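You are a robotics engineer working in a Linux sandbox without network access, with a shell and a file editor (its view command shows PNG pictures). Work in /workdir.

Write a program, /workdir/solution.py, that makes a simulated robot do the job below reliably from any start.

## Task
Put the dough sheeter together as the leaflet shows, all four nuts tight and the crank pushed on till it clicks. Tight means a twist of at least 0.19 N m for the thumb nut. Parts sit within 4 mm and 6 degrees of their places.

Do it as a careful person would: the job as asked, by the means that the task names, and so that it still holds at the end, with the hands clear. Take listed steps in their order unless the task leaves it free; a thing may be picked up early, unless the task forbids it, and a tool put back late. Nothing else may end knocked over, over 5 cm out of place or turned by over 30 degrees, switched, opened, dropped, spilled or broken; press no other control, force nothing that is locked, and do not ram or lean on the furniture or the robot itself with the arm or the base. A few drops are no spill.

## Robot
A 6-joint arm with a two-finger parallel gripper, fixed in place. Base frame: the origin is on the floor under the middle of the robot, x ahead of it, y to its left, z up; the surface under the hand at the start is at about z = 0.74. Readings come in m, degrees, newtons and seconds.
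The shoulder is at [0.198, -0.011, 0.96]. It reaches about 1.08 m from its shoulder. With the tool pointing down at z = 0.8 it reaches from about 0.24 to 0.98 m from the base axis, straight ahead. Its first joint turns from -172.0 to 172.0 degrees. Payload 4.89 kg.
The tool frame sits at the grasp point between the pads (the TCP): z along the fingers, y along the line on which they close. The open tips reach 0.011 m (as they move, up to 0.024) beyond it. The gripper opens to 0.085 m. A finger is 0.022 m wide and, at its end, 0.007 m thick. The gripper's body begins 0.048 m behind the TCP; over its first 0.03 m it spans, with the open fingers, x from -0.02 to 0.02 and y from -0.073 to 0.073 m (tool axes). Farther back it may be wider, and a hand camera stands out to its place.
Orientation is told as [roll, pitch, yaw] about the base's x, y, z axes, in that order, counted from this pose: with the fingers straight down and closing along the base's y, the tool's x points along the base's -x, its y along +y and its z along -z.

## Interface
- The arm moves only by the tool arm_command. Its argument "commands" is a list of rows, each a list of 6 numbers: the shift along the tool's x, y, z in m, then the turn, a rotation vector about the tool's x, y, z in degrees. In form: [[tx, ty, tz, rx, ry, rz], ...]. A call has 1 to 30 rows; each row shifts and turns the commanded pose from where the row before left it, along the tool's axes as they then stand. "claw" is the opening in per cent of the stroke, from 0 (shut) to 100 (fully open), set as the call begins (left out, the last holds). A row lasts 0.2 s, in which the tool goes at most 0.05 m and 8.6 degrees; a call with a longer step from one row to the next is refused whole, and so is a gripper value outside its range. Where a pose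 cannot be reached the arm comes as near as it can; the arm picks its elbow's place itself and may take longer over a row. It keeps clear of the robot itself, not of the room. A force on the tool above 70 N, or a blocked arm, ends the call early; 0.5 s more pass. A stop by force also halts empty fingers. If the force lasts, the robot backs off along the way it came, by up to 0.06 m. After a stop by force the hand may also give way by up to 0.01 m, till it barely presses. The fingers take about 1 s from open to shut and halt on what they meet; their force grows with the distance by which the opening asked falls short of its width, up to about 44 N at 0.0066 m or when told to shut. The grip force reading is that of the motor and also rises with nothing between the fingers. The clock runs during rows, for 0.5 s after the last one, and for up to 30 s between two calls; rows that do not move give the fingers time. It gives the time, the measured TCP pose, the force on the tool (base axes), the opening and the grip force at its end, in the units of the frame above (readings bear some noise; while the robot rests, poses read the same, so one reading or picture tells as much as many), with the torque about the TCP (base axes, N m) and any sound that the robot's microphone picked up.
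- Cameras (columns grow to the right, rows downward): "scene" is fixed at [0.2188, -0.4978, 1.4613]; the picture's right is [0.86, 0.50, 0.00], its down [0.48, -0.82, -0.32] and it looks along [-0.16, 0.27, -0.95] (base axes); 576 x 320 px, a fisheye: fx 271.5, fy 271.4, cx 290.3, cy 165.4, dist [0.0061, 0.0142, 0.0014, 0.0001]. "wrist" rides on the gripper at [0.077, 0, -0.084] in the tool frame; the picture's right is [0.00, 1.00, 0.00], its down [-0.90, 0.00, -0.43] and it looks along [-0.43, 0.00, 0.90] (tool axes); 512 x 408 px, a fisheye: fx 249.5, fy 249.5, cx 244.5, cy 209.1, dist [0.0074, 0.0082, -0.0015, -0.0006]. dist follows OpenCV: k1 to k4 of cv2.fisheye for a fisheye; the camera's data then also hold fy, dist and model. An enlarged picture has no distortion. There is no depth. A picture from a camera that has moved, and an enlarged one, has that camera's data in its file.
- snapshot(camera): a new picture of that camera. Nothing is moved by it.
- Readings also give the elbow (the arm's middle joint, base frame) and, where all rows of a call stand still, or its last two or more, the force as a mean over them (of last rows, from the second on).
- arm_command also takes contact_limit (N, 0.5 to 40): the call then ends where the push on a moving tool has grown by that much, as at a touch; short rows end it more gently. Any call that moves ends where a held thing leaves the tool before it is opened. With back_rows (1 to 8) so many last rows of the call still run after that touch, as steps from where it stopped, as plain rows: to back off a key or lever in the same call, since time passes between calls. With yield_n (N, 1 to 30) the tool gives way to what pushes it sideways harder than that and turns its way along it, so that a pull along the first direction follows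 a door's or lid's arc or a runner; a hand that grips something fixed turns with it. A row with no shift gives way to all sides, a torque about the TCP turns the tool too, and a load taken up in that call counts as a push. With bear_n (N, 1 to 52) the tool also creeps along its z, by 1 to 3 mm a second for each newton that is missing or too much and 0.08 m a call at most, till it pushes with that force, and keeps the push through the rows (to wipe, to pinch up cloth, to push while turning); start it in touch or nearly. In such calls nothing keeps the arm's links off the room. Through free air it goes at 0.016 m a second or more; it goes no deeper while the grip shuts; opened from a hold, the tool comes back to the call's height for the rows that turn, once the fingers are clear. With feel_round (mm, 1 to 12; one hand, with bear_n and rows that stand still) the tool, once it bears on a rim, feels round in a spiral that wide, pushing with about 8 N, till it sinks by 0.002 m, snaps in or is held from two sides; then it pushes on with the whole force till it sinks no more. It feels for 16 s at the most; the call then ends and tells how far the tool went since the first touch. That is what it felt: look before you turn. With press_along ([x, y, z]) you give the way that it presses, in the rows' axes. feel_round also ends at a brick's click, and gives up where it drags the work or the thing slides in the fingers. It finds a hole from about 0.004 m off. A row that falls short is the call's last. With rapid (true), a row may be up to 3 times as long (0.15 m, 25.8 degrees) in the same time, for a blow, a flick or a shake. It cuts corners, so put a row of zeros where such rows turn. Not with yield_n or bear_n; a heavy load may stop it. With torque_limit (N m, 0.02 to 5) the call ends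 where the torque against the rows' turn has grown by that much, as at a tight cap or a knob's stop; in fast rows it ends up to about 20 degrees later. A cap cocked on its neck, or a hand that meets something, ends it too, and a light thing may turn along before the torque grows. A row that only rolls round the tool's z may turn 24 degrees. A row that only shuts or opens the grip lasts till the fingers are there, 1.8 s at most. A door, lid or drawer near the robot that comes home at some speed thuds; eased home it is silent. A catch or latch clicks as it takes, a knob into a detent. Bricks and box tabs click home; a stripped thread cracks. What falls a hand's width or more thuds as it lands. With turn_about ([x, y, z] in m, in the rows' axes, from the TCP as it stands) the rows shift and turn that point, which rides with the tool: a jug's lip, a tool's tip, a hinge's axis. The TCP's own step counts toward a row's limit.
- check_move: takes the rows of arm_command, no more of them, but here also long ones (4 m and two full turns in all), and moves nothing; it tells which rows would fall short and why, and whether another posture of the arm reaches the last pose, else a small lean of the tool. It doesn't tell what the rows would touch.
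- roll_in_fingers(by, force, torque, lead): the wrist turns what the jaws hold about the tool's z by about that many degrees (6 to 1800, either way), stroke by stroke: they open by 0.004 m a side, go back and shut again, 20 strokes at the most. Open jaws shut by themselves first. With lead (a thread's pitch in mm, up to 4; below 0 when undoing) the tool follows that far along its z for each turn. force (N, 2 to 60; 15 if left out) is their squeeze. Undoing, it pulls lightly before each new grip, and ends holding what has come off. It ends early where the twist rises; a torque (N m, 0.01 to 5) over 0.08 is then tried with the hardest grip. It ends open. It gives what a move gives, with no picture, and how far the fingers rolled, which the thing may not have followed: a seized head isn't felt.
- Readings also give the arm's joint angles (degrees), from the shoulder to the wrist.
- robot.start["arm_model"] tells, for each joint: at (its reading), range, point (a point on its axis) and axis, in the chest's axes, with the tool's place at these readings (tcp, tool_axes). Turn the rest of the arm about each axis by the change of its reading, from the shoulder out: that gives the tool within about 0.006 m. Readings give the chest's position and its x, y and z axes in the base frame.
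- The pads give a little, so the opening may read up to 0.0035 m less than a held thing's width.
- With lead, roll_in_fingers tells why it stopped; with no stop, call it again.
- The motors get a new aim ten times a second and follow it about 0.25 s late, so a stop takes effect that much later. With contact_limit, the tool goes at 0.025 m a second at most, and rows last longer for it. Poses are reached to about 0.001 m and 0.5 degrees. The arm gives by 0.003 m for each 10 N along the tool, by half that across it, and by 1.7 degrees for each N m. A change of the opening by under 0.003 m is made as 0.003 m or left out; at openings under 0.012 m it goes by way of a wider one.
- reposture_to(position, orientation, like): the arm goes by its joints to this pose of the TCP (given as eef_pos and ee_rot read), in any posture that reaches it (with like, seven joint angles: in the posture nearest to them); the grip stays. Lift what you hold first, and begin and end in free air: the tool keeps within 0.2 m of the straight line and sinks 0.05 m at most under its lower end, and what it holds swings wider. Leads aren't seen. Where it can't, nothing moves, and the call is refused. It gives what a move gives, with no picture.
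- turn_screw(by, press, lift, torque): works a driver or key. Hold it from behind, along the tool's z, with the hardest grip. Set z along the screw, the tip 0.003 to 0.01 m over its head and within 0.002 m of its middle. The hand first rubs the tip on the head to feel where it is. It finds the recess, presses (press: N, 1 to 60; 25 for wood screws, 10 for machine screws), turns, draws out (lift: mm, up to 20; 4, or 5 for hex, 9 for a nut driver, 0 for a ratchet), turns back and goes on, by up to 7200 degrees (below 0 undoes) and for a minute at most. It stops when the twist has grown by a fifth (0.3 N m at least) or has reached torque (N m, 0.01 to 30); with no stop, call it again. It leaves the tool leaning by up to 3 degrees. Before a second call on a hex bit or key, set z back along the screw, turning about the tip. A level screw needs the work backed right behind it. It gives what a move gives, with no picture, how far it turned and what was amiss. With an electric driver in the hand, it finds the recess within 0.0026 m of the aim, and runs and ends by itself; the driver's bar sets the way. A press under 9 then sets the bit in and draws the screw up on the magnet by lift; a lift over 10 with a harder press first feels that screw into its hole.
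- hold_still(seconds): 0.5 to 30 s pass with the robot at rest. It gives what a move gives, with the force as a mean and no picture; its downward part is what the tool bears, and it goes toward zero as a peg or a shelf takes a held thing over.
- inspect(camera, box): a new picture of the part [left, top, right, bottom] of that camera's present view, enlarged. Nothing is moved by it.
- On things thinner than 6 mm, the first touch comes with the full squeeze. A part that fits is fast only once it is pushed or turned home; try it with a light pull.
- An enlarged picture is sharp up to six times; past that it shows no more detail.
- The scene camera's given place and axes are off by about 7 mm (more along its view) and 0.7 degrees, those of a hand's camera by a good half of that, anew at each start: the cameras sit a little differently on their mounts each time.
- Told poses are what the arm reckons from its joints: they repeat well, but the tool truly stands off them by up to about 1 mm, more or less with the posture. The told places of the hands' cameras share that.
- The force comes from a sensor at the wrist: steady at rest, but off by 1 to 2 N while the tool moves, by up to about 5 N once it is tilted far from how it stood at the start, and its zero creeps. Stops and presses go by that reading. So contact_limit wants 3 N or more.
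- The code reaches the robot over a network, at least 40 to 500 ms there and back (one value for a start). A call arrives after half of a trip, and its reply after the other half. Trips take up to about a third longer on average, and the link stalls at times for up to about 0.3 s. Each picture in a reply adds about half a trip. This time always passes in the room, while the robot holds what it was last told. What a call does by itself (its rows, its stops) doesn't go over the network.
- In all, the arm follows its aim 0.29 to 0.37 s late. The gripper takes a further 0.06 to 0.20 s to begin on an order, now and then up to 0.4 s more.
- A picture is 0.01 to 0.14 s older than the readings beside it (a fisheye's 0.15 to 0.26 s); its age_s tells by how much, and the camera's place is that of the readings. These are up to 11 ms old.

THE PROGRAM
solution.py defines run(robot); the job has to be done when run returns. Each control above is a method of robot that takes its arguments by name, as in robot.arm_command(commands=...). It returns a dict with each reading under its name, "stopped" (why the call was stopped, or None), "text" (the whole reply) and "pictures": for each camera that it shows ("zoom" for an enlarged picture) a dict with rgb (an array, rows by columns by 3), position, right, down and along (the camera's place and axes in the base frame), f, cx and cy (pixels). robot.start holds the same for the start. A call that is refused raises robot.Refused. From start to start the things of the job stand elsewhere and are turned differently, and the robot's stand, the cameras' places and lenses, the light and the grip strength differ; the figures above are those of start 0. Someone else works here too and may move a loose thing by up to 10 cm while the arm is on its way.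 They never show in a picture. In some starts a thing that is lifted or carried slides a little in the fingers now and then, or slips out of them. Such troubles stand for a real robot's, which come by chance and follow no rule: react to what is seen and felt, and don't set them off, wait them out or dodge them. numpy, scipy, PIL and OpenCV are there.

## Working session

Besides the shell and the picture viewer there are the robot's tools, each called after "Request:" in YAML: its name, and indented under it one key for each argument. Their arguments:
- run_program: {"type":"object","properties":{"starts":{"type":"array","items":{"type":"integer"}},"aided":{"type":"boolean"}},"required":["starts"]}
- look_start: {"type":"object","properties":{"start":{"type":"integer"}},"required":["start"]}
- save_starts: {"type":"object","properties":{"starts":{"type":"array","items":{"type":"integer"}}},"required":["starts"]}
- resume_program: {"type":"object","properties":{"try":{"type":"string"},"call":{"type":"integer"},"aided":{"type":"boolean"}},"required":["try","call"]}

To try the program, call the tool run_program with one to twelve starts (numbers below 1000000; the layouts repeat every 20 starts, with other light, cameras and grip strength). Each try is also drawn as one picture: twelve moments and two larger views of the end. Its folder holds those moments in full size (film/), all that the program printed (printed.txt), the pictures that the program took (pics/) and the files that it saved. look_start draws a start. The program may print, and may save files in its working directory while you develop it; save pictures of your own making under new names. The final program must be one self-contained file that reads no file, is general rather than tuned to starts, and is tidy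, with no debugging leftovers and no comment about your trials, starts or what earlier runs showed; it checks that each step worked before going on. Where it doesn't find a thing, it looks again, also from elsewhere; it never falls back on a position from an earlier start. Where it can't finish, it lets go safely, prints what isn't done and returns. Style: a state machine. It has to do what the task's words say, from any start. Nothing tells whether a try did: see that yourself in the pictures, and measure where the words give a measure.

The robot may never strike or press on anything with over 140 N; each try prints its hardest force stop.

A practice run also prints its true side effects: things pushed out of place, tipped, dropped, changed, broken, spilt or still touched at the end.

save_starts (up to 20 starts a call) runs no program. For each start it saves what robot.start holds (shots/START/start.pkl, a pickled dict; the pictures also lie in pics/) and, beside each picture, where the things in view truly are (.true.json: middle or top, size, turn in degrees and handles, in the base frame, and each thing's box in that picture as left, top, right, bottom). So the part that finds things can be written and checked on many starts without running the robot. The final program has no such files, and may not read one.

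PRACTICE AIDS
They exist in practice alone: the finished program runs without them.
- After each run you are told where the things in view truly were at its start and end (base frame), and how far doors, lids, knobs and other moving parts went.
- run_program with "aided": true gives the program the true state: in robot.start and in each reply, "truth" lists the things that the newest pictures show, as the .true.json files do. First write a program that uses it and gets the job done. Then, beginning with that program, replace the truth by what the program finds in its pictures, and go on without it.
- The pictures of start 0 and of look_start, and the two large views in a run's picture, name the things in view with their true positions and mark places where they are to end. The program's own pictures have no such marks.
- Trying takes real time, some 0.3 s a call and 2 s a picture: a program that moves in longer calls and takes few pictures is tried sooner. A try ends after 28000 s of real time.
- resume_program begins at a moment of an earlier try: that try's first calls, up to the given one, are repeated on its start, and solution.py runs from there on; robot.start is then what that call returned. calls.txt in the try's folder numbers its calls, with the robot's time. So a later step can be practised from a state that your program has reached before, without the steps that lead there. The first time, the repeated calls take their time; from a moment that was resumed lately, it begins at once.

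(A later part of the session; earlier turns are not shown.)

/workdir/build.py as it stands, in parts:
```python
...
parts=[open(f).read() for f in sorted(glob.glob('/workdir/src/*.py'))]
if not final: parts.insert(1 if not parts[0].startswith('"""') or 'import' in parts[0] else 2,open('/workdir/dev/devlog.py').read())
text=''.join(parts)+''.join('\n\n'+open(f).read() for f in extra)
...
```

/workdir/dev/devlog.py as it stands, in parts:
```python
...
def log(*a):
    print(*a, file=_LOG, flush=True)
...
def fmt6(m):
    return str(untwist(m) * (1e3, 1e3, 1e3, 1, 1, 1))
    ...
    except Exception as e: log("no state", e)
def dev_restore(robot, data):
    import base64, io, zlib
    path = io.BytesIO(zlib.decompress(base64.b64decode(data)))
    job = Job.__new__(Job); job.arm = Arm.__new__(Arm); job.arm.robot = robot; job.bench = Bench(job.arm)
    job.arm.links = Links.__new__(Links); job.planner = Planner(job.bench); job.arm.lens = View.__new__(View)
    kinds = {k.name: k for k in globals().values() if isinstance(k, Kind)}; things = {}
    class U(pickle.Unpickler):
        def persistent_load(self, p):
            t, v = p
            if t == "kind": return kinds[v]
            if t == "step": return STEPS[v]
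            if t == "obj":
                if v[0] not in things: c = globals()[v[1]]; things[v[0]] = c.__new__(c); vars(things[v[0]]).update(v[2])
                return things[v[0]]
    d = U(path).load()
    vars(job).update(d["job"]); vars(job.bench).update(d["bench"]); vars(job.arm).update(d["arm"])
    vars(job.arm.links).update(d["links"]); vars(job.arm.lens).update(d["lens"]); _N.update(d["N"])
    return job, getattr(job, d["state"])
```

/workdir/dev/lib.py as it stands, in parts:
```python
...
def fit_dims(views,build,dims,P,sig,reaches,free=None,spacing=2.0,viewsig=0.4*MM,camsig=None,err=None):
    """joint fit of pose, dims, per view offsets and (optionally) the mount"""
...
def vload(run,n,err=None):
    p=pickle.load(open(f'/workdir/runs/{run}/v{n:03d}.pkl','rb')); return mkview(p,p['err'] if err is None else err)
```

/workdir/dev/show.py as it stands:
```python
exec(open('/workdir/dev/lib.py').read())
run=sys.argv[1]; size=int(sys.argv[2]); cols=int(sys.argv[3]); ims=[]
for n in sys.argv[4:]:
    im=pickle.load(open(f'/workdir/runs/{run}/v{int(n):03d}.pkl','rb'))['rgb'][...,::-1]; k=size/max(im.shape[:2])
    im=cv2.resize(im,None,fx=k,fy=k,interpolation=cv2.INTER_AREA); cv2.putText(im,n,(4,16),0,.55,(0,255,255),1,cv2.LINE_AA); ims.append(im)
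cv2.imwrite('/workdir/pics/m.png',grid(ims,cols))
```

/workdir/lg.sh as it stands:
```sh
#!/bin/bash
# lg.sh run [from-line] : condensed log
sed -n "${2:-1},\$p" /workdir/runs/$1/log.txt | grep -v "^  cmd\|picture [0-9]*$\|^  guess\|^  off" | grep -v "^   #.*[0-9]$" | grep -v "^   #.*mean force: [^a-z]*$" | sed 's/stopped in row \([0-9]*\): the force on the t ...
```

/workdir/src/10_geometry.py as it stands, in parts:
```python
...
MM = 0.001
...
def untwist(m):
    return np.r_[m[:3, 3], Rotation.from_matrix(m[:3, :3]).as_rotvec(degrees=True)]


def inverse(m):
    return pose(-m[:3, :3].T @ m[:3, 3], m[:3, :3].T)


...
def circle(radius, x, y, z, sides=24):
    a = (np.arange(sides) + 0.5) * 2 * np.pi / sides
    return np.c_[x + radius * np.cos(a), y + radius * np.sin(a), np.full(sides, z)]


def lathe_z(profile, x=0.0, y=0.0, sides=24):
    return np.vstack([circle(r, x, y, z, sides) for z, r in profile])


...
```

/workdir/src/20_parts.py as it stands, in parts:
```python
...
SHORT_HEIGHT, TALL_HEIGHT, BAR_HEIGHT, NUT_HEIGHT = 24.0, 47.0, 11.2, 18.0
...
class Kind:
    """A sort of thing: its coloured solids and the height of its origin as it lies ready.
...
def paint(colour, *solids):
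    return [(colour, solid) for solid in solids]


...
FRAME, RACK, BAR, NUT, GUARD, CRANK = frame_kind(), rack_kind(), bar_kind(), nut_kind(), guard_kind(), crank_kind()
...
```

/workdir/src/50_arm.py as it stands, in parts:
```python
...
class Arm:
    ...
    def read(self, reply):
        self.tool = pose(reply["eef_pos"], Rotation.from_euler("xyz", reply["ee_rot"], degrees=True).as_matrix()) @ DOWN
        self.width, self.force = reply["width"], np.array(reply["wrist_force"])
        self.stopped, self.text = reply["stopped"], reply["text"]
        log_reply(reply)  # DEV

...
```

Request:
run_program:
  starts: [2,13]

```text
start 2: the program ran to its end; ended at 1433 s after 489 calls; force stops 0; side effects: none; picture: runs/021_start2/film.png
truly, at the start (base frame, m): sheeter frame middle [0.611, -0.574, 0.811], turned -46.0 degrees; short bearing block middle [0.573, -0.329, 0.752], turned -116.0 degrees; tall bearing block middle [0.642, -0.401, 0.763], turned -152.0 degrees; clamp bar middle [0.704, -0.465, 0.751], turned -139.0 degrees; short bearing block middle [0.227, -0.53, 0.752], turned 161.0 degrees; tall bearing block middle [0.396, -0.511, 0.763], turned -10.0 degrees; clamp bar middle [0.412, -0.881, 0.751], turned -56.0 degrees; white roller middle [0.735, -0.186, 0.771], turned -40.0 degrees; blue roller middle [0.667, -0.136, 0.771], turned -40.0 degrees; green dough table middle [0.841, -0.258, 0.753], turned 49.0 degrees; white dough table middle [0.296, -0.733, 0.753], turned 53.0 degrees; finger guard middle [0.13, -0.708, 0.756], turned 55.0 degrees; thumb nut middle [0.418, -0.4, 0.749], turned -139.0 degrees; thumb nut middle [0.738, -0.407, 0.749], turned -155.0 degrees; thumb nut middle [0.341, -0.42, 0.749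], turned -66.0 degrees; thumb nut middle [0.39, -0.6, 0.749], turned 14.0 degrees
truly, at the end (base frame, m): sheeter frame middle [0.611, -0.574, 0.811], turned -46.0 degrees; tall bearing block middle [0.557, -0.517, 0.833], turned 134.0 degrees; clamp bar middle [0.558, -0.518, 0.868], turned 134.0 degrees; clamp bar middle [0.665, -0.63, 0.868], turned -46.0 degrees; white roller middle [0.608, -0.571, 0.802], turned 44.0 degrees; blue roller middle [0.612, -0.575, 0.849], turned -136.0 degrees; green dough table middle [0.66, -0.527, 0.831], turned 134.0 degrees; white dough table middle [0.561, -0.621, 0.831], turned -46.0 degrees; finger guard middle [0.612, -0.575, 0.885], turned 134.0 degrees; thumb nut middle [0.536, -0.537, 0.878], turned 141.0 degrees; thumb nut middle [0.578, -0.497, 0.878], turned 100.0 degrees; thumb nut middle [0.686, -0.61, 0.878], turned -141.0 degrees; thumb nut middle [0.644, -0.65, 0.878], turned -74.0 degrees; sheeter crank middle [0.712, -0.662, 0.819], turned 44.0 degrees; sheeter leaflet middle [0.703, -0.818, 0.873], turned -139.0 degrees
Setback: the arm was stopped: stopped in row 15: the held thing left the tool; the commanded pose is now the measured one
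The dough sheeter is put together.

start 13: the program ran to its end; ended at 2614 s after 1027 calls; force stops 0; side effects: none; picture: runs/021_start13/film.png
truly, at the start (base frame, m): sheeter frame middle [0.474, -0.382, 0.811], turned -136.0 degrees; short bearing block middle [0.323, -0.295, 0.752], turned 111.0 degrees; tall bearing block middle [0.546, -0.254, 0.763], turned 19.0 degrees; clamp bar middle [0.648, -0.428, 0.751], turned -179.0 degrees; short bearing block middle [0.275, -0.359, 0.752], turned -110.0 degrees; tall bearing block middle [0.545, -0.511, 0.763], turned -114.0 degrees; clamp bar middle [0.449, -0.634, 0.751], turned 142.0 degrees; white roller middle [0.705, -0.029, 0.771], turned -28.0 degrees; blue roller middle [0.627, 0.003, 0.771], turned -28.0 degrees; green dough table middle [0.824, -0.177, 0.753], turned -134.0 degrees; white dough table middle [0.226, -0.551, 0.753], turned 44.0 degrees; finger guard middle [0.171, -0.442, 0.756], turned -127.0 degrees; thumb nut middle [0.472, -0.19, 0.749], turned -65.0 degrees; thumb nut middle [0.678, -0.303, 0.749], turned -142.0 degrees; thumb nut middle [0.312, -0.45, 0.749], turned 70.0 degrees; thumb nut middle [0.342, -0.591, 0.749], turned 180.0 degrees
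truly, at the end (base frame, m): sheeter frame middle [0.473, -0.382, 0.811], turned -136.0 degrees; clamp bar middle [0.53, -0.327, 0.868], turned 44.0 degrees; short bearing block middle [0.418, -0.436, 0.797], turned -136.0 degrees; tall bearing block middle [0.418, -0.436, 0.833], turned -136.0 degrees; clamp bar middle [0.418, -0.436, 0.868], turned 44.0 degrees; white roller middle [0.477, -0.379, 0.802], turned -46.0 degrees; blue roller middle [0.472, -0.383, 0.849], turned 134.0 degrees; green dough table middle [0.521, -0.43, 0.831], turned 44.0 degrees; white dough table middle [0.426, -0.334, 0.831], turned -136.0 degrees; finger guard middle [0.474, -0.382, 0.885], turned -135.0 degrees; thumb nut middle [0.509, -0.306, 0.878], turned -74.0 degrees; thumb nut middle [0.55, -0.348, 0.878], turned -157.0 degrees; thumb nut middle [0.397, -0.416, 0.878], turned 95.0 degrees; thumb nut middle [0.438, -0.457, 0.878], turned 169.0 degrees; sheeter crank middle [0.377, -0.475, 0.816], turned 133.0 degrees
Setback: the arm was stopped: stopped in row 5: the held thing left the tool; the commanded pose is now the measured one
Setback: the thumb nut was not gripped
Setback: the arm fell short of a pose
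Setback: the arm was stopped: stopped in row 15: the force on the tool changed by as much as was asked; the commanded pose now lies on the row's line, as far along as the tool got
Setback: the crank was not found
Setback: the crank was not found
Setback: the crank was not found
Setback: the arm was stopped: stopped in row 15: the force on the tool changed by as much as was asked; the commanded pose now lies on the row's line, as far along as the tool got
Setback: the arm was stopped: stopped in row 15: the force on the tool changed by as much as was asked; the commanded pose now lies on the row's line, as far along as the tool got
Setback: the crank was not found
The dough sheeter is put together.
```

```bash
cd /workdir && ./lg.sh 021_start2 20 170 | grep -v "^  grip \|^== \(choose_part\|plan_grip\|complete\|carry\|pick\|insert\|align\|check_part\)" | sed 's/np.float64//g; s/\[ */[/g; s/  */ /g' | cut -c1-150 | head -230
```

```text
calibrated 0.75 [-1.08 0.96 -1.48 -0.46 -0.26 0.13] (611.6 -574.0 740.6 | -46.3 tilt 0.0)
stock 
 leaflet 0.91 (625.2 -738.9 740.6 | -135.1 tilt 0.0) 
 roller rest 0.80 (701.7 -162.0 740.6 | -130.5 tilt 0.0) 
 blue roller 0.79 (668.9 -134.6 771.6 | -130.5 tilt 0.0) 
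 white roller 0.84 (732.8 -188.7 771.6 | -130.3 tilt 0.0) 
 finger guard 0.81 (130.0 -707.6 740.6 | 54.6 tilt 0.0) 
 green dough table 0.83 (837.4 -255.3 740.6 | 48.4 tilt 0.0) 
 white dough table 0.82 (293.4 -729.8 740.6 | 52.8 tilt 0.0) 
 crank 0.73 (486.0 -428.2 751.6 | -147.6 tilt 0.0) 
 clamp bar 0.72 (411.8 -880.8 740.6 | 124.8 tilt 0.0) 
 clamp bar 0.80 (704.3 -465.1 740.6 | 41.2 tilt 0.0) 
 tall block 0.67 (641.8 -401.6 740.6 | -150.3 tilt 0.0) 
 tall block 0.65 (395.2 -511.7 740.6 | 169.5 tilt 0.0) 
 short block 0.61 (226.1 -530.8 740.6 | 159.9 tilt 0.0) 
 short block 0.64 (572.1 -328.7 740.6 | 63.7 tilt 0.0) 
 thumb nut 0.79 (418.3 -400.6 740.6 | 0.0 tilt 0.0) 
 thumb nut 0.77 (340.7 -420.2 740.6 | 0.0 tilt 0.0) 
 thumb nut 0.75 (390.0 -600.1 740.6 | 0.0 tilt 0.0) 
 thumb nut 0.72 (738.1 -406.7 740.6 | 0.0 tilt 0.0)
== approach short block call 39
 track short block 0.96 [-0.51 1.07 -0.02 0. 
 track short block 0.96 [0.53 -0.1 -0.04 0. 
 gripped 0.028 [0.36 -0.03 -0.09 0.1 0.2 -0.14]
 held 0.84 [-1.68 0.44 1.89 -0.17 -0.42 0.19]
 frame 0.67 [0.04 -0.17 0.08 -0. -0.09 0.1 ]
 at [-0.56 0.65 -1.23 0.32 0.08 -0.28] [-2.3 -0.5 4.7]
 placed short block 0.97 [0.01 0.46 0.41 -0.2 -0.06 0.35]
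== approach short block call 59
 track short block 0.92 [-0.41 -0.37 0.09 0. 
 track short block 0.94 [0.43 -0.08 -0.07 0. 
 gripped 0.028 [-0.31 0.08 0.19 -0. 0.1 0.14]
 held 0.84 [-0.89 0.47 1.82 0.05 -0.19 0.19]
 frame 0.73 [-0.02 0.49 -0.16 -0.01 0.06 -0.07]
 at [-0.91 1.05 -1.26 0.09 -0.29 -0.21] [-1.4 2.2 5.4]
 placed short block 0.96 [0.27 0.12 1.43 -0.3 0.09 0.26]
== approach white roller call 79
 track white roller 0.76 [-0.37 0.52 0.06 0. 
 track white roller 0.75 [-0.05 -0.31 -0.2 0. 
 gripped 0.0431 [0.53 0.72 -0.93 0.1 -0.1 -0.06]
 held 0.66 [-0.09 0.36 4.16 0.01 0.02 0.06]
 frame 0.85 [0.12 -0.46 0.1 -0.07 -0.26 0. ]
 at [-0.22 0.23 0.53 0.67 0.11 0.22] [-0.2 0.7 6.1]
 placed white roller 0.78 [-0.19 0.16 0.55 -0.04 0.56 0.09]
== approach tall block call 100
 track tall block 0.91 [-0.74 0.09 -0.05 0. 
 track tall block 0.93 [-0.31 0.02 0.03 0. 
 gripped 0.028 [0.06 -0.37 -0.45 0.2 -0.1 0.12]
 held 0.81 [-0.17 0.41 1.14 0.09 -0.04 0.49]
 frame 0.7 [-0.25 -0.27 0.44 -0.01 0.33 -0. ]
 at [-0.63 -0.33 -0.73 -0.14 0.25 0.09] [-0.1 0.2 2.4]
 placed tall block 0.95 [-0.11 0.3 -0.37 0.24 0.17 0.42]
== approach tall block call 120
 track tall block 0.92 [-0.82 0.09 0.05 0. 
 track tall block 0.94 [0.16 -0.07 -0.01 0. 
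 gripped 0.028 [0.14 0.34 -0.19 0. -0.1 0.12]
 held 0.84 [-0.91 0.5 1.62 0.06 -0.14 0.31]
 frame 0.75 [0.26 0.2 0.08 0.04 -0.12 -0.12]
 at [-0.26 0.24 -1.36 -0.01 0.06 -0.11] [-0.8 0.3 3.7]
 placed tall block 0.97 [-0.36 -0.14 -0.29 -0.77 -0.18 -0.01]
== approach blue roller call 140
 track blue roller 0.73 [-0.75 0.06 -0.1 0. blue roller 0.74 [-0.75 0.06 -0.11 0. 
 track blue roller 0.76 [0.16 0.08 -0.32 0. 
 gripped 0.0431 [0.59 0.1 -0.31 0.2 -0.1 -0.13]
 held 0.7 [-0.24 0.44 0.6 0.02 0.02 0.15]
 frame 0.83 [0.34 -0.22 -0.52 -0.06 -0.16 0.1 ]
 at [0.07 0.65 -0.3 0.19 -0.04 -0.15] [-0.5 0.6 2.4]
 placed blue roller 0.72 [0.48 0.35 -0.94 0.08 -0.45 -0.03]
== approach clamp bar call 161
 track clamp bar 0.96 [0.99 -0.13 -0.09 0. 
 track clamp bar 0.96 [-0.61 -0.22 0.08 0. 
 gripped 0.0801 [-0.06 -0.13 0.02 -0.2 -0.1 0. ]
 held 0.8 [0.39 0.39 -0.03 0.32 0.47 0.03]
 frame 0.71 [0.15 0.38 -0.17 0.1 0.07 -0.02]
 at [0.2 0.2 0.79 -0.02 -0.26 -0.02] [0.9 2.4 7.9]
 placed clamp bar 0.93 [0.77 0.11 0.29 -0.1 0.31 -0.08]
 turnover 0.42 room 7.9 slant 10 10 rest 0 w 0.08
== approach clamp bar call 181
 track clamp bar 0.94 [-1.29 -0.63 -0.14 0. 
 track clamp bar 0.92 [0.21 0.32 0.15 0. 
 gripped 0.0801 [-0.42 -0.01 0.23 -0.19 0.1 0.06]
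== set_down clamp bar call 190
 held 0.8 [0.87 0.35 -0.46 0.3 -0.35 0.05]
 #196 t=354.7 [0.3874, -0.8236, 0.7566] [0.3, -9.9, -150.1] F [0.0, -0.1, 0.7] M [0.05, -0.01, 0.01] w 0.0801 29.4 q6 75.4 CONTACT row 16
== look_again clamp bar call 198
 identify 72 
 clamp bar 0.76 306 (386.6 -823.9 742.1 | 30.0 tilt 1.3) 
 clamp bar 0.76 306 (386.6 -823.9 742.1 | 30.0 tilt 1.3) 
 clamp bar 0.74 265 (386.5 -824.0 742.0 | 29.9 tilt 2.1)
== approach clamp bar call 209
 track clamp bar 0.92 [0.11 0.25 -0.44 0. 
 track clamp bar 0.92 [0.31 -0.27 -0.62 0. 
 gripped 0.0801 [0.37 0.32 -0.62 0. 0. -0.12]
 held 0.86 [-0.15 0.37 4.68 0.22 0.32 0.27]
 frame 0.82 [-0.62 0.2 -0.1 -0.02 0.11 0.07]
 at [1.04 0.1 0.26 -0.2 -0.32 -0.13] [-0.8 -0.1 7.5]
 placed clamp bar 0.96 [0.99 -0.41 0.1 -0.1 0.58 0.05]
== approach thumb nut call 229
 track thumb nut 0.79 [1.08 0.5 0.01 0. 0. 
 track thumb nut 0.78 [-0.27 -0.32 0. 0. 
 gripped 0.0244 [-0.26 0.74 -0.68 0.1 -0.1 0. ]
 held 0.72 [-0.55 0.56 1.95 -0.05 -1.17 0.05]
 frame 0.77 [0.47 0.11 -0.32 0.18 -0.05 0.05]
 #245 t=441.8 [0.5783, -0.4981, 0.904] [0.1, 1.1, -136.2] F [0.2, 0.0, 2.0] M [-0.09, -0.03, 0.08] w 0.0244 30.3 q6 81.2 CONTACT row 7
 at [0.55 0.58 5.28 0.03 -0.23 -0.05] [0.2 0. 2. ]
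== tighten thumb nut call 246
 nut 0.64 6.7 False
== tighten thumb nut call 250
 nut 0.67 4.6 False
== tighten thumb nut call 254
 nut 0.67 1.9 False
 #258 t=616.0 [0.5787, -0.4977, 0.9049] [0.1, 0.3, -146.9] F [-0.2, 0.2, 0.4] M [-0.02, -0.03, 0.04] w 0.0375 0.0 q6 92.2 mean force: [-0.13, -0.15, 0
== tighten thumb nut call 258
 nut 0.63 0.5 True
 placed thumb nut 0.78 [-0.27 0.04 0.87 -0.49 0.25 -0.28]
== approach thumb nut call 263
 track thumb nut 0.78 [0.85 0.07 -0.05 0. 
 track thumb nut 0.78 [-0.19 -0.17 -0.03 0. 
 gripped 0.026 [0.05 0.21 0.03 0. 0. 0.1 ]
 held 0.7 [-1.35 0.52 1.83 0.24 -1.55 -0.13]
 frame 0.78 [-0.56 -0.69 1.03 -0.25 0.04 -0.07]
 #279 t=647.3 [0.6443, -0.6506, 0.9034] [0.3, 1.6, -136.6] F [0.1, -0.5, 1.2] M [-0.11, 0.05, 0.04] w 0.026 29.6 q6 79.2 CONTACT row 7
 at [0.88 0.83 3.52 -0.01 0.14 -0.2 ] [0.1 -0.5 1.2]
== tighten thumb nut call 280
 nut 0.66 5.4 False
== tighten thumb nut call 284
 nut 0.65 3.0 False
== tighten thumb nut call 288
 nut 0.63 0.2 False
 #292 t=812.6 [0.6448, -0.6501, 0.9051] [-0.4, -0.4, -140.4] F [0.1, -0.6, 0.3] M [0.11, -0.01, 0.03] w 0.0384 0.0 q6 83.7 mean force: [-0.06, -0.67, 
== tighten thumb nut call 292
 nut 0.66 -0.6 True
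 placed thumb nut 0.79 [0. 0.17 -0.08 -0.18 0.24 0.04]
== approach thumb nut call 297
 track thumb nut 0.81 [0.65 0.27 -0.03 0. 
 track thumb nut 0.80 [-0.15 -0.2 -0.02 0. 
 gripped 0.0249 [-0.24 0.08 -0.64 0.1 -0.1 0.1 ]
 held 0.68 [-0.83 0.49 2.48 -0.05 -0.75 -0.04]
 frame 0.74 [0.08 -0.05 0.19 0.1 0.05 0.19]
 at [0.11 0.64 3.6 0.22 -0.16 0.01] [0.4 -0.9 3.3]
== tighten thumb nut call 315
 nut 0.67 5.1 False
== tighten thumb nut call 319
 nut 0.66 3.0 False
== tighten thumb nut call 323
 nut 0.66 0.2 False
 #327 t=1012.7 [0.536, -0.5379, 0.9037] [0.0, -0.3, -151.4] F [0.6, -0.3, 0.4] M [0.06, 0.08, 0.04] w 0.0384 0.1 q6 92.2 mean force: [0.51, -0.36, 0.4
== tighten thumb nut call 327
 nut 0.66 -1.0 True
 placed thumb nut 0.82 [-0.04 0.55 -0.39 -0.2 0. 0.05]
== approach thumb nut call 332
 track thumb nut 0.78 [0.36 0.46 -0.01 0. 
 track thumb nut 0.81 [-0.13 -0.39 -0.02 0. 
 gripped 0.026 [-0.26 0.23 0.38 0.2 -0. -0.2 ]
 held 0.72 [-1.31 0.46 1.57 0.17 -1.14 -0.15]
 frame 0.79 [0.07 0.79 -0.77 0.21 -0.06 -0.4 ]
 #348 t=1046.0 [0.6861, -0.6106, 0.9035] [0.3, 1.4, -136.8] F [-0.1, -0.5, 1.1] M [-0.06, 0.08, 0.02] w 0.026 30.1 q6 83.3 CONTACT row 7
 at [0.77 0.56 4.4 0.04 0.05 -0.17] [-0.1 -0.5 1.1]
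== tighten thumb nut call 349
 nut 0.65 5.9 False
== tighten thumb nut call 353
 nut 0.64 3.8 False
== tighten thumb nut call 357
 nut 0.64 0.9 False
 #361 t=1213.1 [0.6858, -0.6111, 0.9044] [0.1, 0.0, -141.4] F [0.5, -0.3, 0.2] M [0.07, 0.06, 0.03] w 0.0392 0.1 q6 88.2 mean force: [0.29, -0.26, 0.0
== tighten thumb nut call 361
 nut 0.6 -0.0 True
 placed thumb nut 0.8 [-0.25 0.23 0.35 -0.4 0.3 -0.32]
== approach white dough table call 366
 track white dough table 0.83 [-0.43 -0.45 0.04 0. 
 track white dough table 0.74 [-0.4 0.2 -0.15 0. white dough table 0.74 [-0.39 0.2 -0.16 0. white dough table 0.74 [-0.39 0.2 -0.16 0. 
 gripped 0.0059 [-0.28 0.04 0. 0.1 0.1 0.12]
 held 0.8 [0.8 0.25 0.3 -0.03 -0.66 0.19]
 frame 0.83 [-0.46 -1.22 1.43 -0.41 0.05 0.34]
 at [0.12 0.52 -1.69 -0.16 -0.19 -0.15] [2.1 -0.1 3. ]
 placed white dough table 0.86 [-0.19 -0.52 -1.77 0.43 -0.38 0.01]
== approach green dough table call 386
 track green dough table 0.84 [1.11 -0.41 0.13 0. 
 track green dough table 0.77 [-0.5 0.17 -0.06 0. 
 gripped 0.0059 [-0.1 0.81 -0.32 0.1 0.1 -0.08]
 #396 t=1272.6 [0.7548, -0.4444, 0.9515] [0.4, -0.1, 6.2] F [0.3, 0.8, 0.8] M [-0.08, 0.03, 0.03] w 0.0 24.1 q6 -48.3 heard: thud stopped in row 15: t
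 TROUBLE the arm was stopped: stopped in row 15: the held thing left the tool; the commanded pose is now the measured one
== recover green dough table call 396
== look_around green dough table call 398
 spot [782.94 -335.95 753.58]
 identify 72 
 green dough table 0.70 559 (779.1 -335.1 740.6 | 79.6 tilt 0.2) 
 green dough table 0.69 550 (779.1 -335.1 740.6 | 79.6 tilt 0.2) 
 green dough table 0.66 481 (778.9 -335.0 740.2 | 79.7 tilt 0.9)
== approach green dough table call 417
 track green dough table 0.83 [-0.12 0.06 -0.22 0. 
 track green dough table 0.79 [-0.12 0.18 -0.3 0. 
 gripped 0.0059 [0.06 0.5 -0. -0.1 0.1 -0.04]
 held 0.83 [0.22 0.18 6.43 0.02 -4.32 0.19]
 frame 0.7 [0.34 0.38 -1.9 0.26 -0.15 -0.11]
 at [-0.55 0.21 -0.5 0.04 0.24 0.09] [0.2 2.5 5.9]
 placed green dough table 0.8 [-0.07 0.38 0.2 -0.64 0. -0.04]
== approach finger guard call 437
 track finger guard 0.90 [0.5 -0. 0.13 0. 
 track finger guard 0.15 [-1.88 -0.03 -0.03 0. finger guard 0.75 [-65.8 -23.44 -0.49
== approach finger guard call 443
 track finger guard 0.90 [-0.5 0.07 0.25 0. 
 track finger guard 0.80 [0.2 -0.45 0.11 0. 
 gripped 0.014 [0.1 -0.24 0.07 -0.1 0. -0. ]
 held 0.71 [0.44 0.56 -0.09 -0.29 -0.38 0.1 ]
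 frame 0.74 [0.98 0.88 -0.77 0.01 0.16 0.01]
 at [-0.22 -0.12 1.4 0.13 -0.45 0.05] [0. 1.3 9.8]
 placed finger guard 0.8 [-0.05 -0.64 1.56 -0.25 -0.27 0.05]
== approach crank call 463
 track crank 0.69 [0.04 1.54 -0. 0. crank 0.69 [0.15 1.54 0. 0. 
 track crank 0.75 [0.14 -0.47 -0.11 0. crank 0.74 [0.14 -0.48 -0.11 0. 
 gripped 0.0221 [-0.1 0.27 0.92 -0.2 -0.1 0. ]
 held 0.83 [0.14 0.61 -0.38 3.05 -3.47 -0.4 ]
 frame 0.61 [-1.11 0.03 1.29 -0.07 0.05 -0.68]
 at [3.2 0.34 -0.17 0.24 -3.4 -0.18] [1.3 1.5 -1.5]
== push_home crank call 481
 #482 t=1420.9 [0.6817, -0.6505, 0.8698] [3.1, 1.1, -47.1] F [3.2, -2.1, -1.3] M [-0.01, -0.09, 0.16] w 0.0221 29.7 q6 -8.5 heard: snap
 push -1.6 [3.2 -2.1 -1.3] True
 placed crank 0.71 [-1.56 1.18 -0.45 -68.86 -0.16 0.22]
== finish call 487
```

```bash
cd /workdir && cat > lg.sh <<'EOF'
#!/bin/bash
# lg.sh run [from-line] [width] : condensed log
sed -n "${2:-1},\$p" /workdir/runs/$1/log.txt | grep -v "^  cmd\|picture [0-9]*$\|^  guess\|^  off" | grep -v "^   #.*[0-9]$" | grep -v "^   #.*mean force: [^a-z]*$" | sed 's/stopped in row \([0-9]*\): the force on the tool changed.*/CONTACT row \1/; s/np.float64//g; s/\[ */[/g; s/  */ /g; s/ M \[[^]]*\]//; s/mean force: \[[^]]*\]//' | cut -c1-${3:-170}
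EOF
cat > dev/sm.py <<'EOF'
"""one line a step: the states gone through"""
import sys,re,glob
for run in sys.argv[1:]:
  for d in sorted(glob.glob(f'/workdir/runs/{run}*')):
    L=open(d+'/log.txt').read().split('\n'); out=[]; cur=[]; t=0; first=0
    plain='choose_part plan_grip approach pick carry align insert check_part complete'.split()
    for l in L:
        m=re.match(r'   #\d+ t=([\d.]+)',l)
        if m: t=float(m[1])
        m=re.match(r'== (\w+) (.*?) ?call (\d+)',l)
        if m:
            if not cur: first=m[3]
            cur.append(m[1])
            if m[1]=='complete':
                c=[x for x in cur if x not in('tighten','push_home','get_bearings')]
                if c!=plain or cur.count('tighten')>5: out.append(f'{m[2]}@{first}-{m[3]}: '+' '.join(x for x in cur if x not in ('choose_part','plan_grip','complete')))
                cur=[]
        if 'TROUBLE' in l: cur.append('!'+('slip' if 'left the tool' in l else 'contact' if 'force on the tool' in l else l[10:50].replace(' ','_')))
    print(d.split('/')[-1],f't={t:.0f}',' '.join(cur)[:400]); [print('   ',o[:600]) for o in out]
EOF
python3 dev/sm.py 021
```

```text
021_start13 t=2614 finish
    short block@59-110: approach pick !slip recover look_around approach pick carry align insert check_part
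    thumb nut@233-284: approach pick carry align insert back_out align insert back_out align insert tighten tighten tighten tighten check_part
    thumb nut@353-442: approach pick !the_thumb_nut_was_not_gripped recover look_around !the_arm_fell_short_of_a_pose recover look_around approach pick carry align insert tighten tighten tighten tighten check_part
    crank@504-1025: approach pick carry align insert back_out align find_sheeter carry align insert back_out align set_down look_again approach pick !contact recover look_around !the_crank_was_not_found recover look_around !the_crank_was_not_found recover look_around !the_crank_was_not_found recover look_around approach pick !contact recover look_around approach pick !contact recover look_around !the_crank_was_not_found recover look_around approach pick carry align insert push_home check_part
021_start2 t=1433 finish
    clamp bar@181-229: approach pick set_down look_again approach pick carry align insert check_part
    green dough table@386-437: approach pick carry !slip recover look_around approach pick carry align insert check_part
    finger guard@437-463: approach approach pick carry align insert check_part
```

```bash
cd /workdir && cat > lc.sh <<'EOF'
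#!/bin/bash
# lc.sh run fromcall tocall [width] [all] : log between two calls
a=$(grep -n "#$2 " /workdir/runs/$1/log.txt | head -1 | cut -d: -f1); b=$(grep -n "#$3 " /workdir/runs/$1/log.txt | head -1 | cut -d: -f1); b=${b:-\$}
if [ -z "$5" ]; then F='^  cmd\|^  guess\|^  off\|^   #.*[0-9]$\|^   #.*mean force: [^a-z]*$\|^  grip \|^== \(choose_part\|plan_grip\|complete\)'; else F='^  guess'; fi
sed -n "${a},${b}p" /workdir/runs/$1/log.txt | grep -v "$F" | sed 's/stopped in row \([0-9]*\): the force on the tool changed.*/CONTACT row \1/; s/np.float64//g; s/\[ */[/g; s/  */ /g; s/ M \[[^]]*\]//; s/mean force: \[[^]]*\]//; s/^ #[0-9]* picture /p/' | cut -c1-${4:-150} | awk '/^p[0-9]+$/{printf "%s ",$0;next}{print}'
EOF
chmod +x lc.sh; ./lc.sh 021_start13 59 100; echo ...; ./lc.sh 021_start13 233 272; echo ...; ./lc.sh 021_start13 353 425
```

```text
p20  placed short block 0.96 [0.03 -0.25 1.81 -0.03 -0.61 0.04]
== approach short block call 59
p21  track short block 0.93 [-0.14 0.53 -0.06 0. 
p22  track short block 0.96 [0.12 0.5 -0.19 0. 
== pick short block call 65
 gripped 0.0279 [0.23 -0.19 0.03 0.1 0.2 0.09]
 #68 t=135.3 [0.2754, -0.3597, 0.7935] [-0.1, 0.2, -20.2] F [0.0, -0.2, -0.9] w 0.0 17.5 q6 -57.4 stopped in row 5: the held thing left the tool; the 
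 TROUBLE the arm was stopped: stopped in row 5: the held thing left the tool; the commanded pose is now the measured one
== recover short block call 68
== look_around short block call 70
p23 p24 p25  spot [274.6 -360.85 750.68]
p26 p27 p28  identify 72 
 short block 0.74 521 (274.6 -360.4 739.5 | 69.8 tilt 0.2) 
 short block 0.74 520 (274.6 -360.4 739.5 | 69.8 tilt 0.2) 
 short block 0.67 295 (274.7 -360.4 763.3 | 69.8 tilt 179.3)
== approach short block call 90
p29  track short block 0.92 [-0.22 0.02 -0.12 0. 
p30  track short block 0.95 [0.14 -0.28 -0.14 0. 
== pick short block call 96
 gripped 0.0279 [-0.18 -0.01 0.71 -0.1 0.1 -0.07]
== carry short block call 99
...
p64  placed clamp bar 0.95 [0.19 0.3 0.15 0.3 0.02 -0.3 ]
== approach thumb nut call 233
p65  track thumb nut 0.78 [0.92 0.66 -0.03 0. 
p66  track thumb nut 0.77 [-0.36 -0.34 -0. 0. 
== pick thumb nut call 239
 gripped 0.026 [-0.31 0.17 -0.31 -0. -0.2 -0. ]
== carry thumb nut call 242
== align thumb nut call 244
p67  held 0.69 [-0.7 -0.78 2.79 0.05 -1.23 0.02]
p68  frame 0.74 [0.15 0.14 -0.79 0.11 -0.04 -0.04]
== insert thumb nut call 248
 #249 t=509.7 [0.5495, -0.3471, 0.909] [0.0, 1.2, -45.5] F [-0.1, -1.0, 0.1] w 0.026 43.7 q6 -2.7 CONTACT row 6
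 at [-0.79 0.16 11.52 0.03 0.02 0.02] [-0.1 -1. 0.1]
p69  held 0.73 [0.01 -0.01 -0.01 -0.1 -0.68 0.01]
== back_out thumb nut call 251
== align thumb nut call 252
p70  held 0.69 [-0.2 -0.02 0.26 -0.01 -0.07 0.02]
p71  frame 0.78 [0.26 -0.35 0.17 0.02 -0.02 0.01]
== insert thumb nut call 256
 #257 t=520.0 [0.5497, -0.3477, 0.9089] [0.0, 2.1, -45.5] F [0.1, -0.9, 0.1] w 0.026 44.1 q6 -2.7 CONTACT row 6
 at [0.04 0.08 11.02 0.15 0.18 -0.02] [0.1 -0.9 0.1]
p72  held 0.72 [0.13 0.02 -0.18 -0.08 -0.13 0.01]
== back_out thumb nut call 259
== align thumb nut call 260
p73  held 0.69 [-0.16 -0.02 0.22 -0. 0.15 0.03]
p74  frame 0.79 [0.01 0.22 0.05 0.02 0.01 -0.02]
== insert thumb nut call 264
 #265 t=531.0 [0.5505, -0.3491, 0.9022] [0.0, 1.6, -45.5] F [-0.1, -1.3, -0.4] w 0.0255 43.8 q6 -2.7 CONTACT row 7
 at [1.68 -0.24 4.19 0.23 -0.28 -0.05] [-0.1 -1.3 -0.4]
== tighten thumb nut call 266
p75  nut 0.66 6.7 False
== tighten thumb nut call 270
p76 ...
p97  placed thumb nut 0.82 [0.26 0.02 0.43 -0.05 -0.34 -0.03]
== approach thumb nut call 353
p98  track thumb nut 0.78 [0.37 0.48 -0. 0. 
p99  track thumb nut 0.77 [-0.2 -0.21 0.06 0. 
== pick thumb nut call 359
 gripped 0.0 [-0.42 0.28 -0.53 -0.1 -0.2 -0.1 ]
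 TROUBLE the thumb nut was not gripped
== recover thumb nut call 362
== look_around thumb nut call 364
p100 p101 p102  spot [257.83 -615.23 747.68]
p103 p104 p105  identify 72 
 thumb nut 0.52 92 (258.4 -615.2 740.1 | 138.6 tilt 0.8) 
 thumb nut 0.52 91 (258.4 -615.2 740.1 | 2.1 tilt 0.8) 
 thumb nut 0.35 -33 (258.3 -615.4 761.6 | 145.5 tilt 179.2)
 spot [91.99 -437.92 833.68]
p106  #388 t=1186.8 [0.0654, -0.419, 0.9485] [-0.3, 0.0, -34.3] F [-1.0, -0.9, 0.0] w 0.0851 0.2 q6 -73.6 out of reach, approached as far as the arm can: r
 TROUBLE the arm fell short of a pose
== recover thumb nut call 388
== look_around thumb nut call 389
p107 p108 p109  spot [258. -615.15 747.68]
p110 p111 p112  identify 72 
 thumb nut 0.56 124 (258.3 -615.1 740.1 | 106.0 tilt 0.8) 
 thumb nut 0.55 121 (258.4 -615.2 740.0 | 2.3 tilt 0.9) 
 thumb nut 0.37 -17 (258.2 -615.1 761.4 | 108.3 tilt 179.6)
== approach thumb nut call 408
p113  track thumb nut 0.77 [-0.04 0.44 -0.01 0. 
p114  track thumb nut 0.77 [-0.24 -0.23 -0.07 0. 
== pick thumb nut call 414
 gripped 0.026 [-0.1 0.77 0.21 -0.1 0.1 -0.09]
== carry thumb nut call 417
== align thumb nut call 419
p115  held 0.71 [-1.29 -0.73 3.02 0.05 -1.45 0.01]
p116  frame 0.79 [-0.57 -0.32 -0.3 -0.15 0.2 0.15]
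== insert thumb nut call 423
 #424 t=1257.6 [0.4385, -0.4573, 0.9026] [0.0, 1.3, -45.6] F [-0.1, -0.6, 0.6] w 0.026 43.5 q6 -17.6 CONTACT row 7
 at [1.08 -0.28 4.71 -0.17 -0.14 -0.02] [-0.1 -0.6 0.6]
```

```bash
cd /workdir && ./lc.sh 021_start13 504 660
```

```text
p136  placed finger guard 0.76 [0.33 1.27 0.87 1.36 -0.29 0.23]
== approach crank call 504
p137  track crank 0.73 [0.11 1. 0.07 0. crank 0.73 [0.11 0.99 0.07 0. 
p138  track crank 0.79 [-0.6 -0.25 0.03 0. 
== pick crank call 510
 gripped 0.022 [-0.01 -0.24 0.18 -0.11 -0. 0.21]
== carry crank call 513
== align crank call 515
p139  held 0.73 [0.34 -0.87 0.08 -0.27 0.34 0.09]
p140  frame 0.59 [-1.09 -6.45 0.48 -0.1 0.46 0.01]
== insert crank call 519
 #520 t=1599.8 [0.3854, -0.4607, 0.8682] [-0.5, 3.3, -135.7] F [-2.2, -2.5, -0.8] w 0.022 43.7 q6 65.9 CONTACT row 6
 at [11.48 0.02 0.32 -0.23 -0.36 -0.18] [-2.2 -2.5 -0.8]
p141  held 0.66 [-0.27 -0.02 0.34 -0. -0.47 -0.15]
== back_out crank call 522
== align crank call 523
p142  held 0.72 [0.29 0. -0.34 -0.03 0.58 0.16]
p143  frame 0.45 [-0.21 -7.56 0.24 -0. -0.05 -0.1 ]
== find_sheeter crank call 526
p144 p145 p146 == carry crank call 536
== align crank call 538
p147  held 0.51 [-0.39 0.03 -0.73 1.14 2.28 0.09]
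p148  frame 0.76 [-0.3 -4.17 -0.11 -0. -0.02 -0.19]
== insert crank call 542
 #543 t=1645.7 [0.387, -0.4609, 0.8674] [0.9, 0.7, -135.9] F [-1.8, -1.9, -0.7] w 0.0216 43.9 q6 67.1 CONTACT row 7
 at [11.61 -0.69 0.16 0.05 -0.55 -0.36] [-1.8 -1.9 -0.7]
p149  held 0.48 [-3.93 0.35 5.21 2.55 3.13 -1.63]
== back_out crank call 545
== align crank call 546
p150  held 0.66 [3.73 0.16 -4.55 3.33 -2.03 1.41]
p151  frame 0.59 [-0.23 4.1 -0.27 -0. 0.03 0.04]
== set_down crank call 549
 #553 t=1670.2 [0.3811, -0.1801, 0.7776] [0.3, 3.7, -125.2] F [-1.2, -0.8, -0.5] w 0.0216 43.4 q6 72.0 CONTACT row 13
== look_again crank call 555
p152 p153 p154  identify 72 
 crank 0.57 200 (384.8 -176.0 750.0 | -125.6 tilt 1.3) 
 crank 0.57 200 (384.8 -176.0 750.0 | -125.6 tilt 1.3) 
 crank 0.44 47 (384.8 -176.3 750.4 | -126.0 tilt 3.0)
== approach crank call 566
p155  track crank 0.72 [0.35 0.17 0.04 0. 0. crank 0.73 [0.44 0.21 -0.22 0. 
p156  track crank 0.78 [-0.75 -0.48 -0.07 0. 
== pick crank call 572
 #573 t=1713.6 [0.3807, -0.1821, 0.781] [-0.2, 3.9, -125.3] F [-1.1, 0.1, 1.5] w 0.0407 0.0 q6 71.8 CONTACT row 15
 TROUBLE the arm was stopped: CONTACT row 15
== recover crank call 573
== look_around crank call 575
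p157 p158 p159  spot [389.85 -223.92 749.68]
p160 p161 p162  identify 72 
 crank 0.50 124 (384.9 -176.2 750.2 | -125.6 tilt 1.0) 
 crank 0.50 121 (384.9 -176.2 750.2 | -125.6 tilt 1.0) 
 crank 0.50 117 (384.9 -176.2 750.2 | -125.6 tilt 1.2)
 spot [140.39 -393.63 893.68]
p163 p164 p165  identify 26 
 crank 0.10 -209 (179.1 -432.6 932.2 | 115.3 tilt 40.8) 
 crank 0.08 -242 (112.4 -392.8 985.6 | -76.2 tilt 41.0) 
 crank 0.08 -251 (107.9 -394.4 982.3 | -61.7 tilt 42.5)
p166 p167 p168 p169 p170  spot [390.14 -223.78 749.68]
p171 p172 p173  identify 72 
 crank 0.51 128 (384.7 -176.1 750.6 | -125.6 tilt 1.2) 
 crank 0.51 128 (384.7 -176.1 750.6 | -125.6 tilt 1.1) 
 crank 0.37 -39 (385.1 -176.4 750.9 | -126.5 tilt 4.1)
 spot [221.86 -982.13 813.68]
p174 p175 p176  identify 0
 spot [1069.86 -350.13 853.68]
p177 p178 p179  identify 5
 TROUBLE the crank was not found
== recover crank call 646
== look_around crank call 647
p180 p181 p182  spot [389.94 -224.04 749.68]
p183 
```

```bash
cd /workdir && python3 dev/show.py 021_start13 500 3 139 140 147 67 68 171 && ./lc.sh 021_start13 1000 1026
```

```text
p291 p292  identify 72 
 crank 0.61 257 (384.7 -175.8 750.1 | -125.6 tilt 1.1) 
 crank 0.61 256 (384.7 -175.8 750.1 | -125.6 tilt 1.0) 
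 crank 0.45 54 (384.1 -175.8 748.4 | -124.8 tilt 9.4)
== approach crank call 1003
p293  track crank 0.71 [-0.23 -0.58 -0.35 0. crank 0.73 [-0.32 -0.51 -0.69 0. 
p294  track crank 0.79 [-0.12 0.51 -0.46 0. 
== pick crank call 1009
 gripped 0.022 [0.24 -0.2 -0.32 -0.19 -0.1 0.09]
== carry crank call 1012
== align crank call 1014
p295  held 0.72 [-0.27 -1.06 0.26 -3.31 -1.34 0.51]
p296  frame 0.71 [-0.43 0.1 -0.16 -0.06 0.05 -0.2 ]
== insert crank call 1018
 at [1.86 0.33 0.69 -0.19 0.2 -0.08] [-1.3 -1.6 -2.5]
== push_home crank call 1019
 #1020 t=2599.6 [0.3977, -0.4532, 0.868] [-3.2, -2.6, 44.3] F [-2.0, -4.0, -3.5] w 0.0216 43.2 q6 -112.8 heard: snap
 push -1.8 [-2. -4. -3.5] True
== check_part crank call 1022
p297  placed crank 0.73 [-1.54 -0.86 0.04 -90.82 -0.39 0.49]
== finish call 1025
```

View /workdir/pics/m.png

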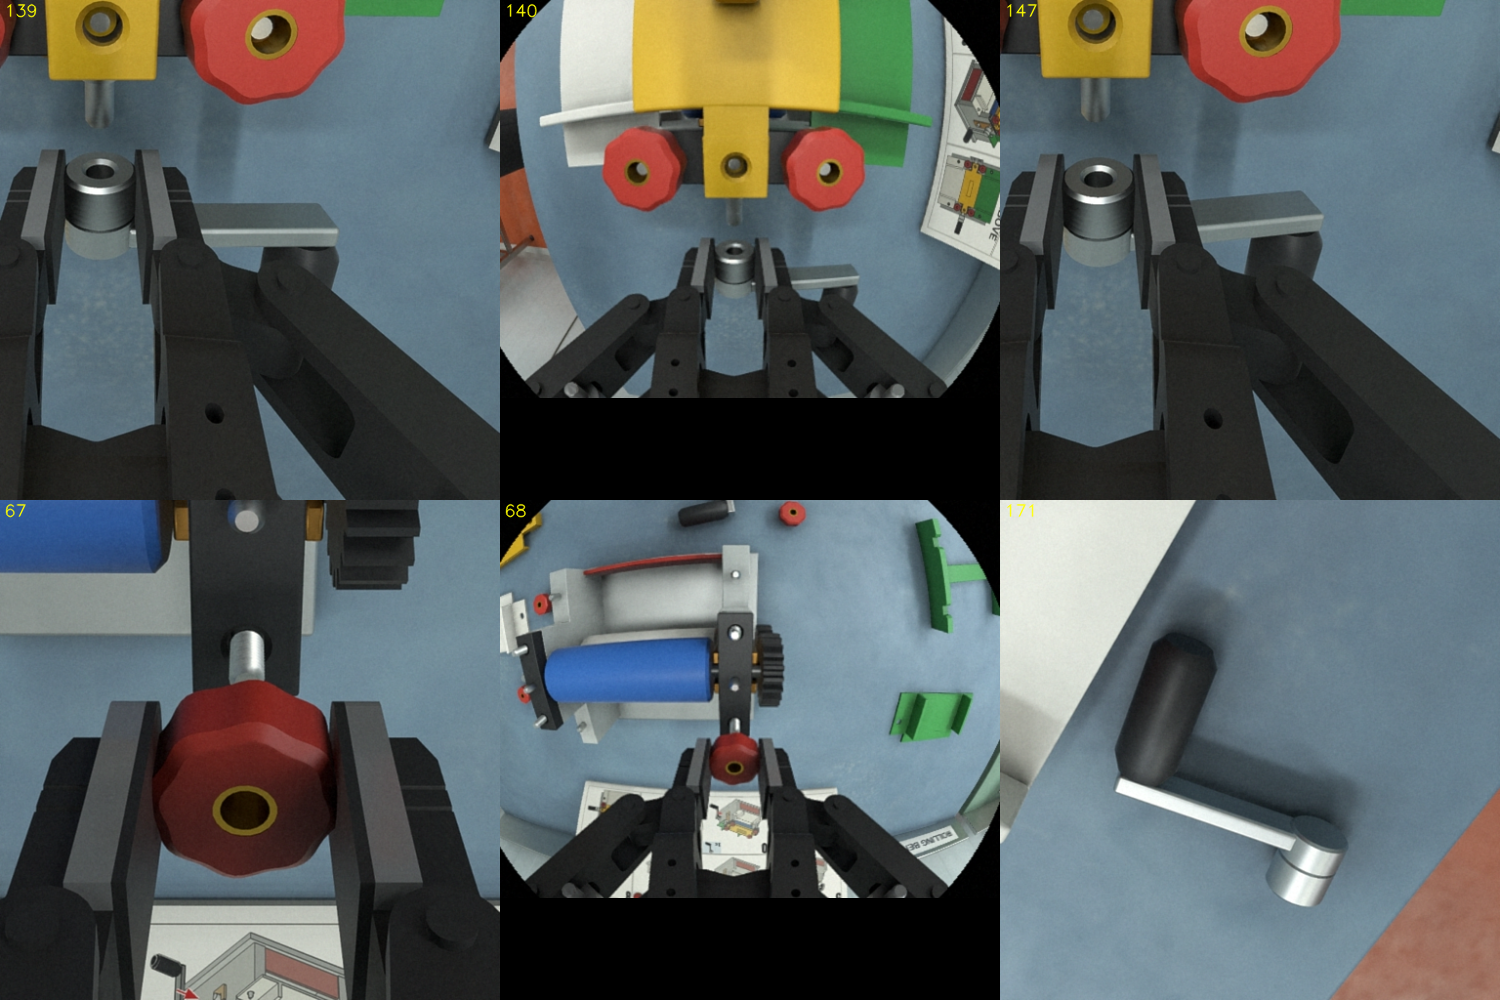

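```bash
cd /workdir && cat >> dev/lib.py <<'EOF'
def states(run,name=None):
    import base64,zlib
    if 'dev_restore' not in globals():
        t=open('/workdir/dev/devlog.py').read(); exec(t[t.index('def dev_restore'):],globals()); globals()['_N']={}
    for f in sorted(glob.glob(f'/workdir/runs/{run}/state*.pkl')):
        job,st=dev_restore(None,base64.b64encode(zlib.compress(open(f,'rb').read())))
        if name is None or st.__name__==name: yield job,st.__name__,dict(_N)
EOF
cat > dev/t7.py <<'EOF'
exec(open('/workdir/dev/lib.py').read())
def nutk(r,rt,h=1.8,r1=3.3,r2=4.4):
    parts = paint("red", lathe_z([(5, r), (NUT_HEIGHT - h, r), (NUT_HEIGHT, rt)]))+paint("brass", lathe_z([(0, 7), (5, 7)]))
    return Kind("thumb nut", parts, [circle(r, 0, 0, NUT_HEIGHT, 16) for r in (r1, r2)], 1.0, 22.5, "z")
S=[]
for run in ('021_start2','021_start13'):
    for job,st,N in states(run,'align'):
        if job.part.kind is NUT and job.misses==0: S.append((vload(run,N['pic']),job.held))
def build(r,rt,h,r1,r2):
    return [lathe_z([(5, r), (NUT_HEIGHT - h, r), (NUT_HEIGHT, rt)]),lathe_z([(0, 7), (5, 7)])],[circle(q, 0, 0, NUT_HEIGHT, 16) for q in (r1, r2)]
for v,held in S:
    P,d,err,off,sc=fit_dims([v],build,dict(r=12.8,rt=11,h=1.8,r1=3.3,r2=4.4),v.tool@held,np.array([1,1,.01,.01,.01,.01])*(MM,MM,MM,1,1,1),np.array([1.5,1,.7,.6])*MM,spacing=1.0,viewsig=1e-6,err=untwist(inverse(v.told)@v.camera))
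    print({k:round(x,2) for k,x in d.items()},fmt6(inverse(v.tool)@P@inverse(held))[:22],round(sc,2))
EOF
python3 dev/t7.py | sed 's/np.float64//g'
```

```text
{'r': (12.96), 'rt': (11.55), 'h': (2.34), 'r1': (3.88), 'r2': (3.88)} [ 0.61  0.5   0.   -0. 0.66
{'r': (12.85), 'rt': (11.4), 'h': (1.89), 'r1': (3.35), 'r2': (4.39)} [ 0.27  0.5   0.    0. 0.7
{'r': (12.7), 'rt': (11.47), 'h': (2.57), 'r1': (3.87), 'r2': (3.87)} [ 0.67  0.34  0.    0. 0.63
{'r': (12.83), 'rt': (11.28), 'h': (1.77), 'r1': (3.36), 'r2': (4.39)} [ 0.11  0.47  0.    0. 0.72
{'r': (12.42), 'rt': (11.25), 'h': (2.19), 'r1': (3.89), 'r2': (3.9)} [ 1.45 -0.4   0.    0. 0.58
{'r': (13.04), 'rt': (11.5), 'h': (2.54), 'r1': (3.92), 'r2': (3.93)} [ 1.18 -0.6   0.   -0. 0.66
{'r': (12.92), 'rt': (11.35), 'h': (2.2), 'r1': (3.91), 'r2': (3.91)} [ 0.2  -0.54  0.   -0. 0.62
{'r': (12.82), 'rt': (10.95), 'h': (2.6), 'r1': (3.87), 'r2': (3.88)} [ 0.98 -0.76  0.   -0. 0.62
```

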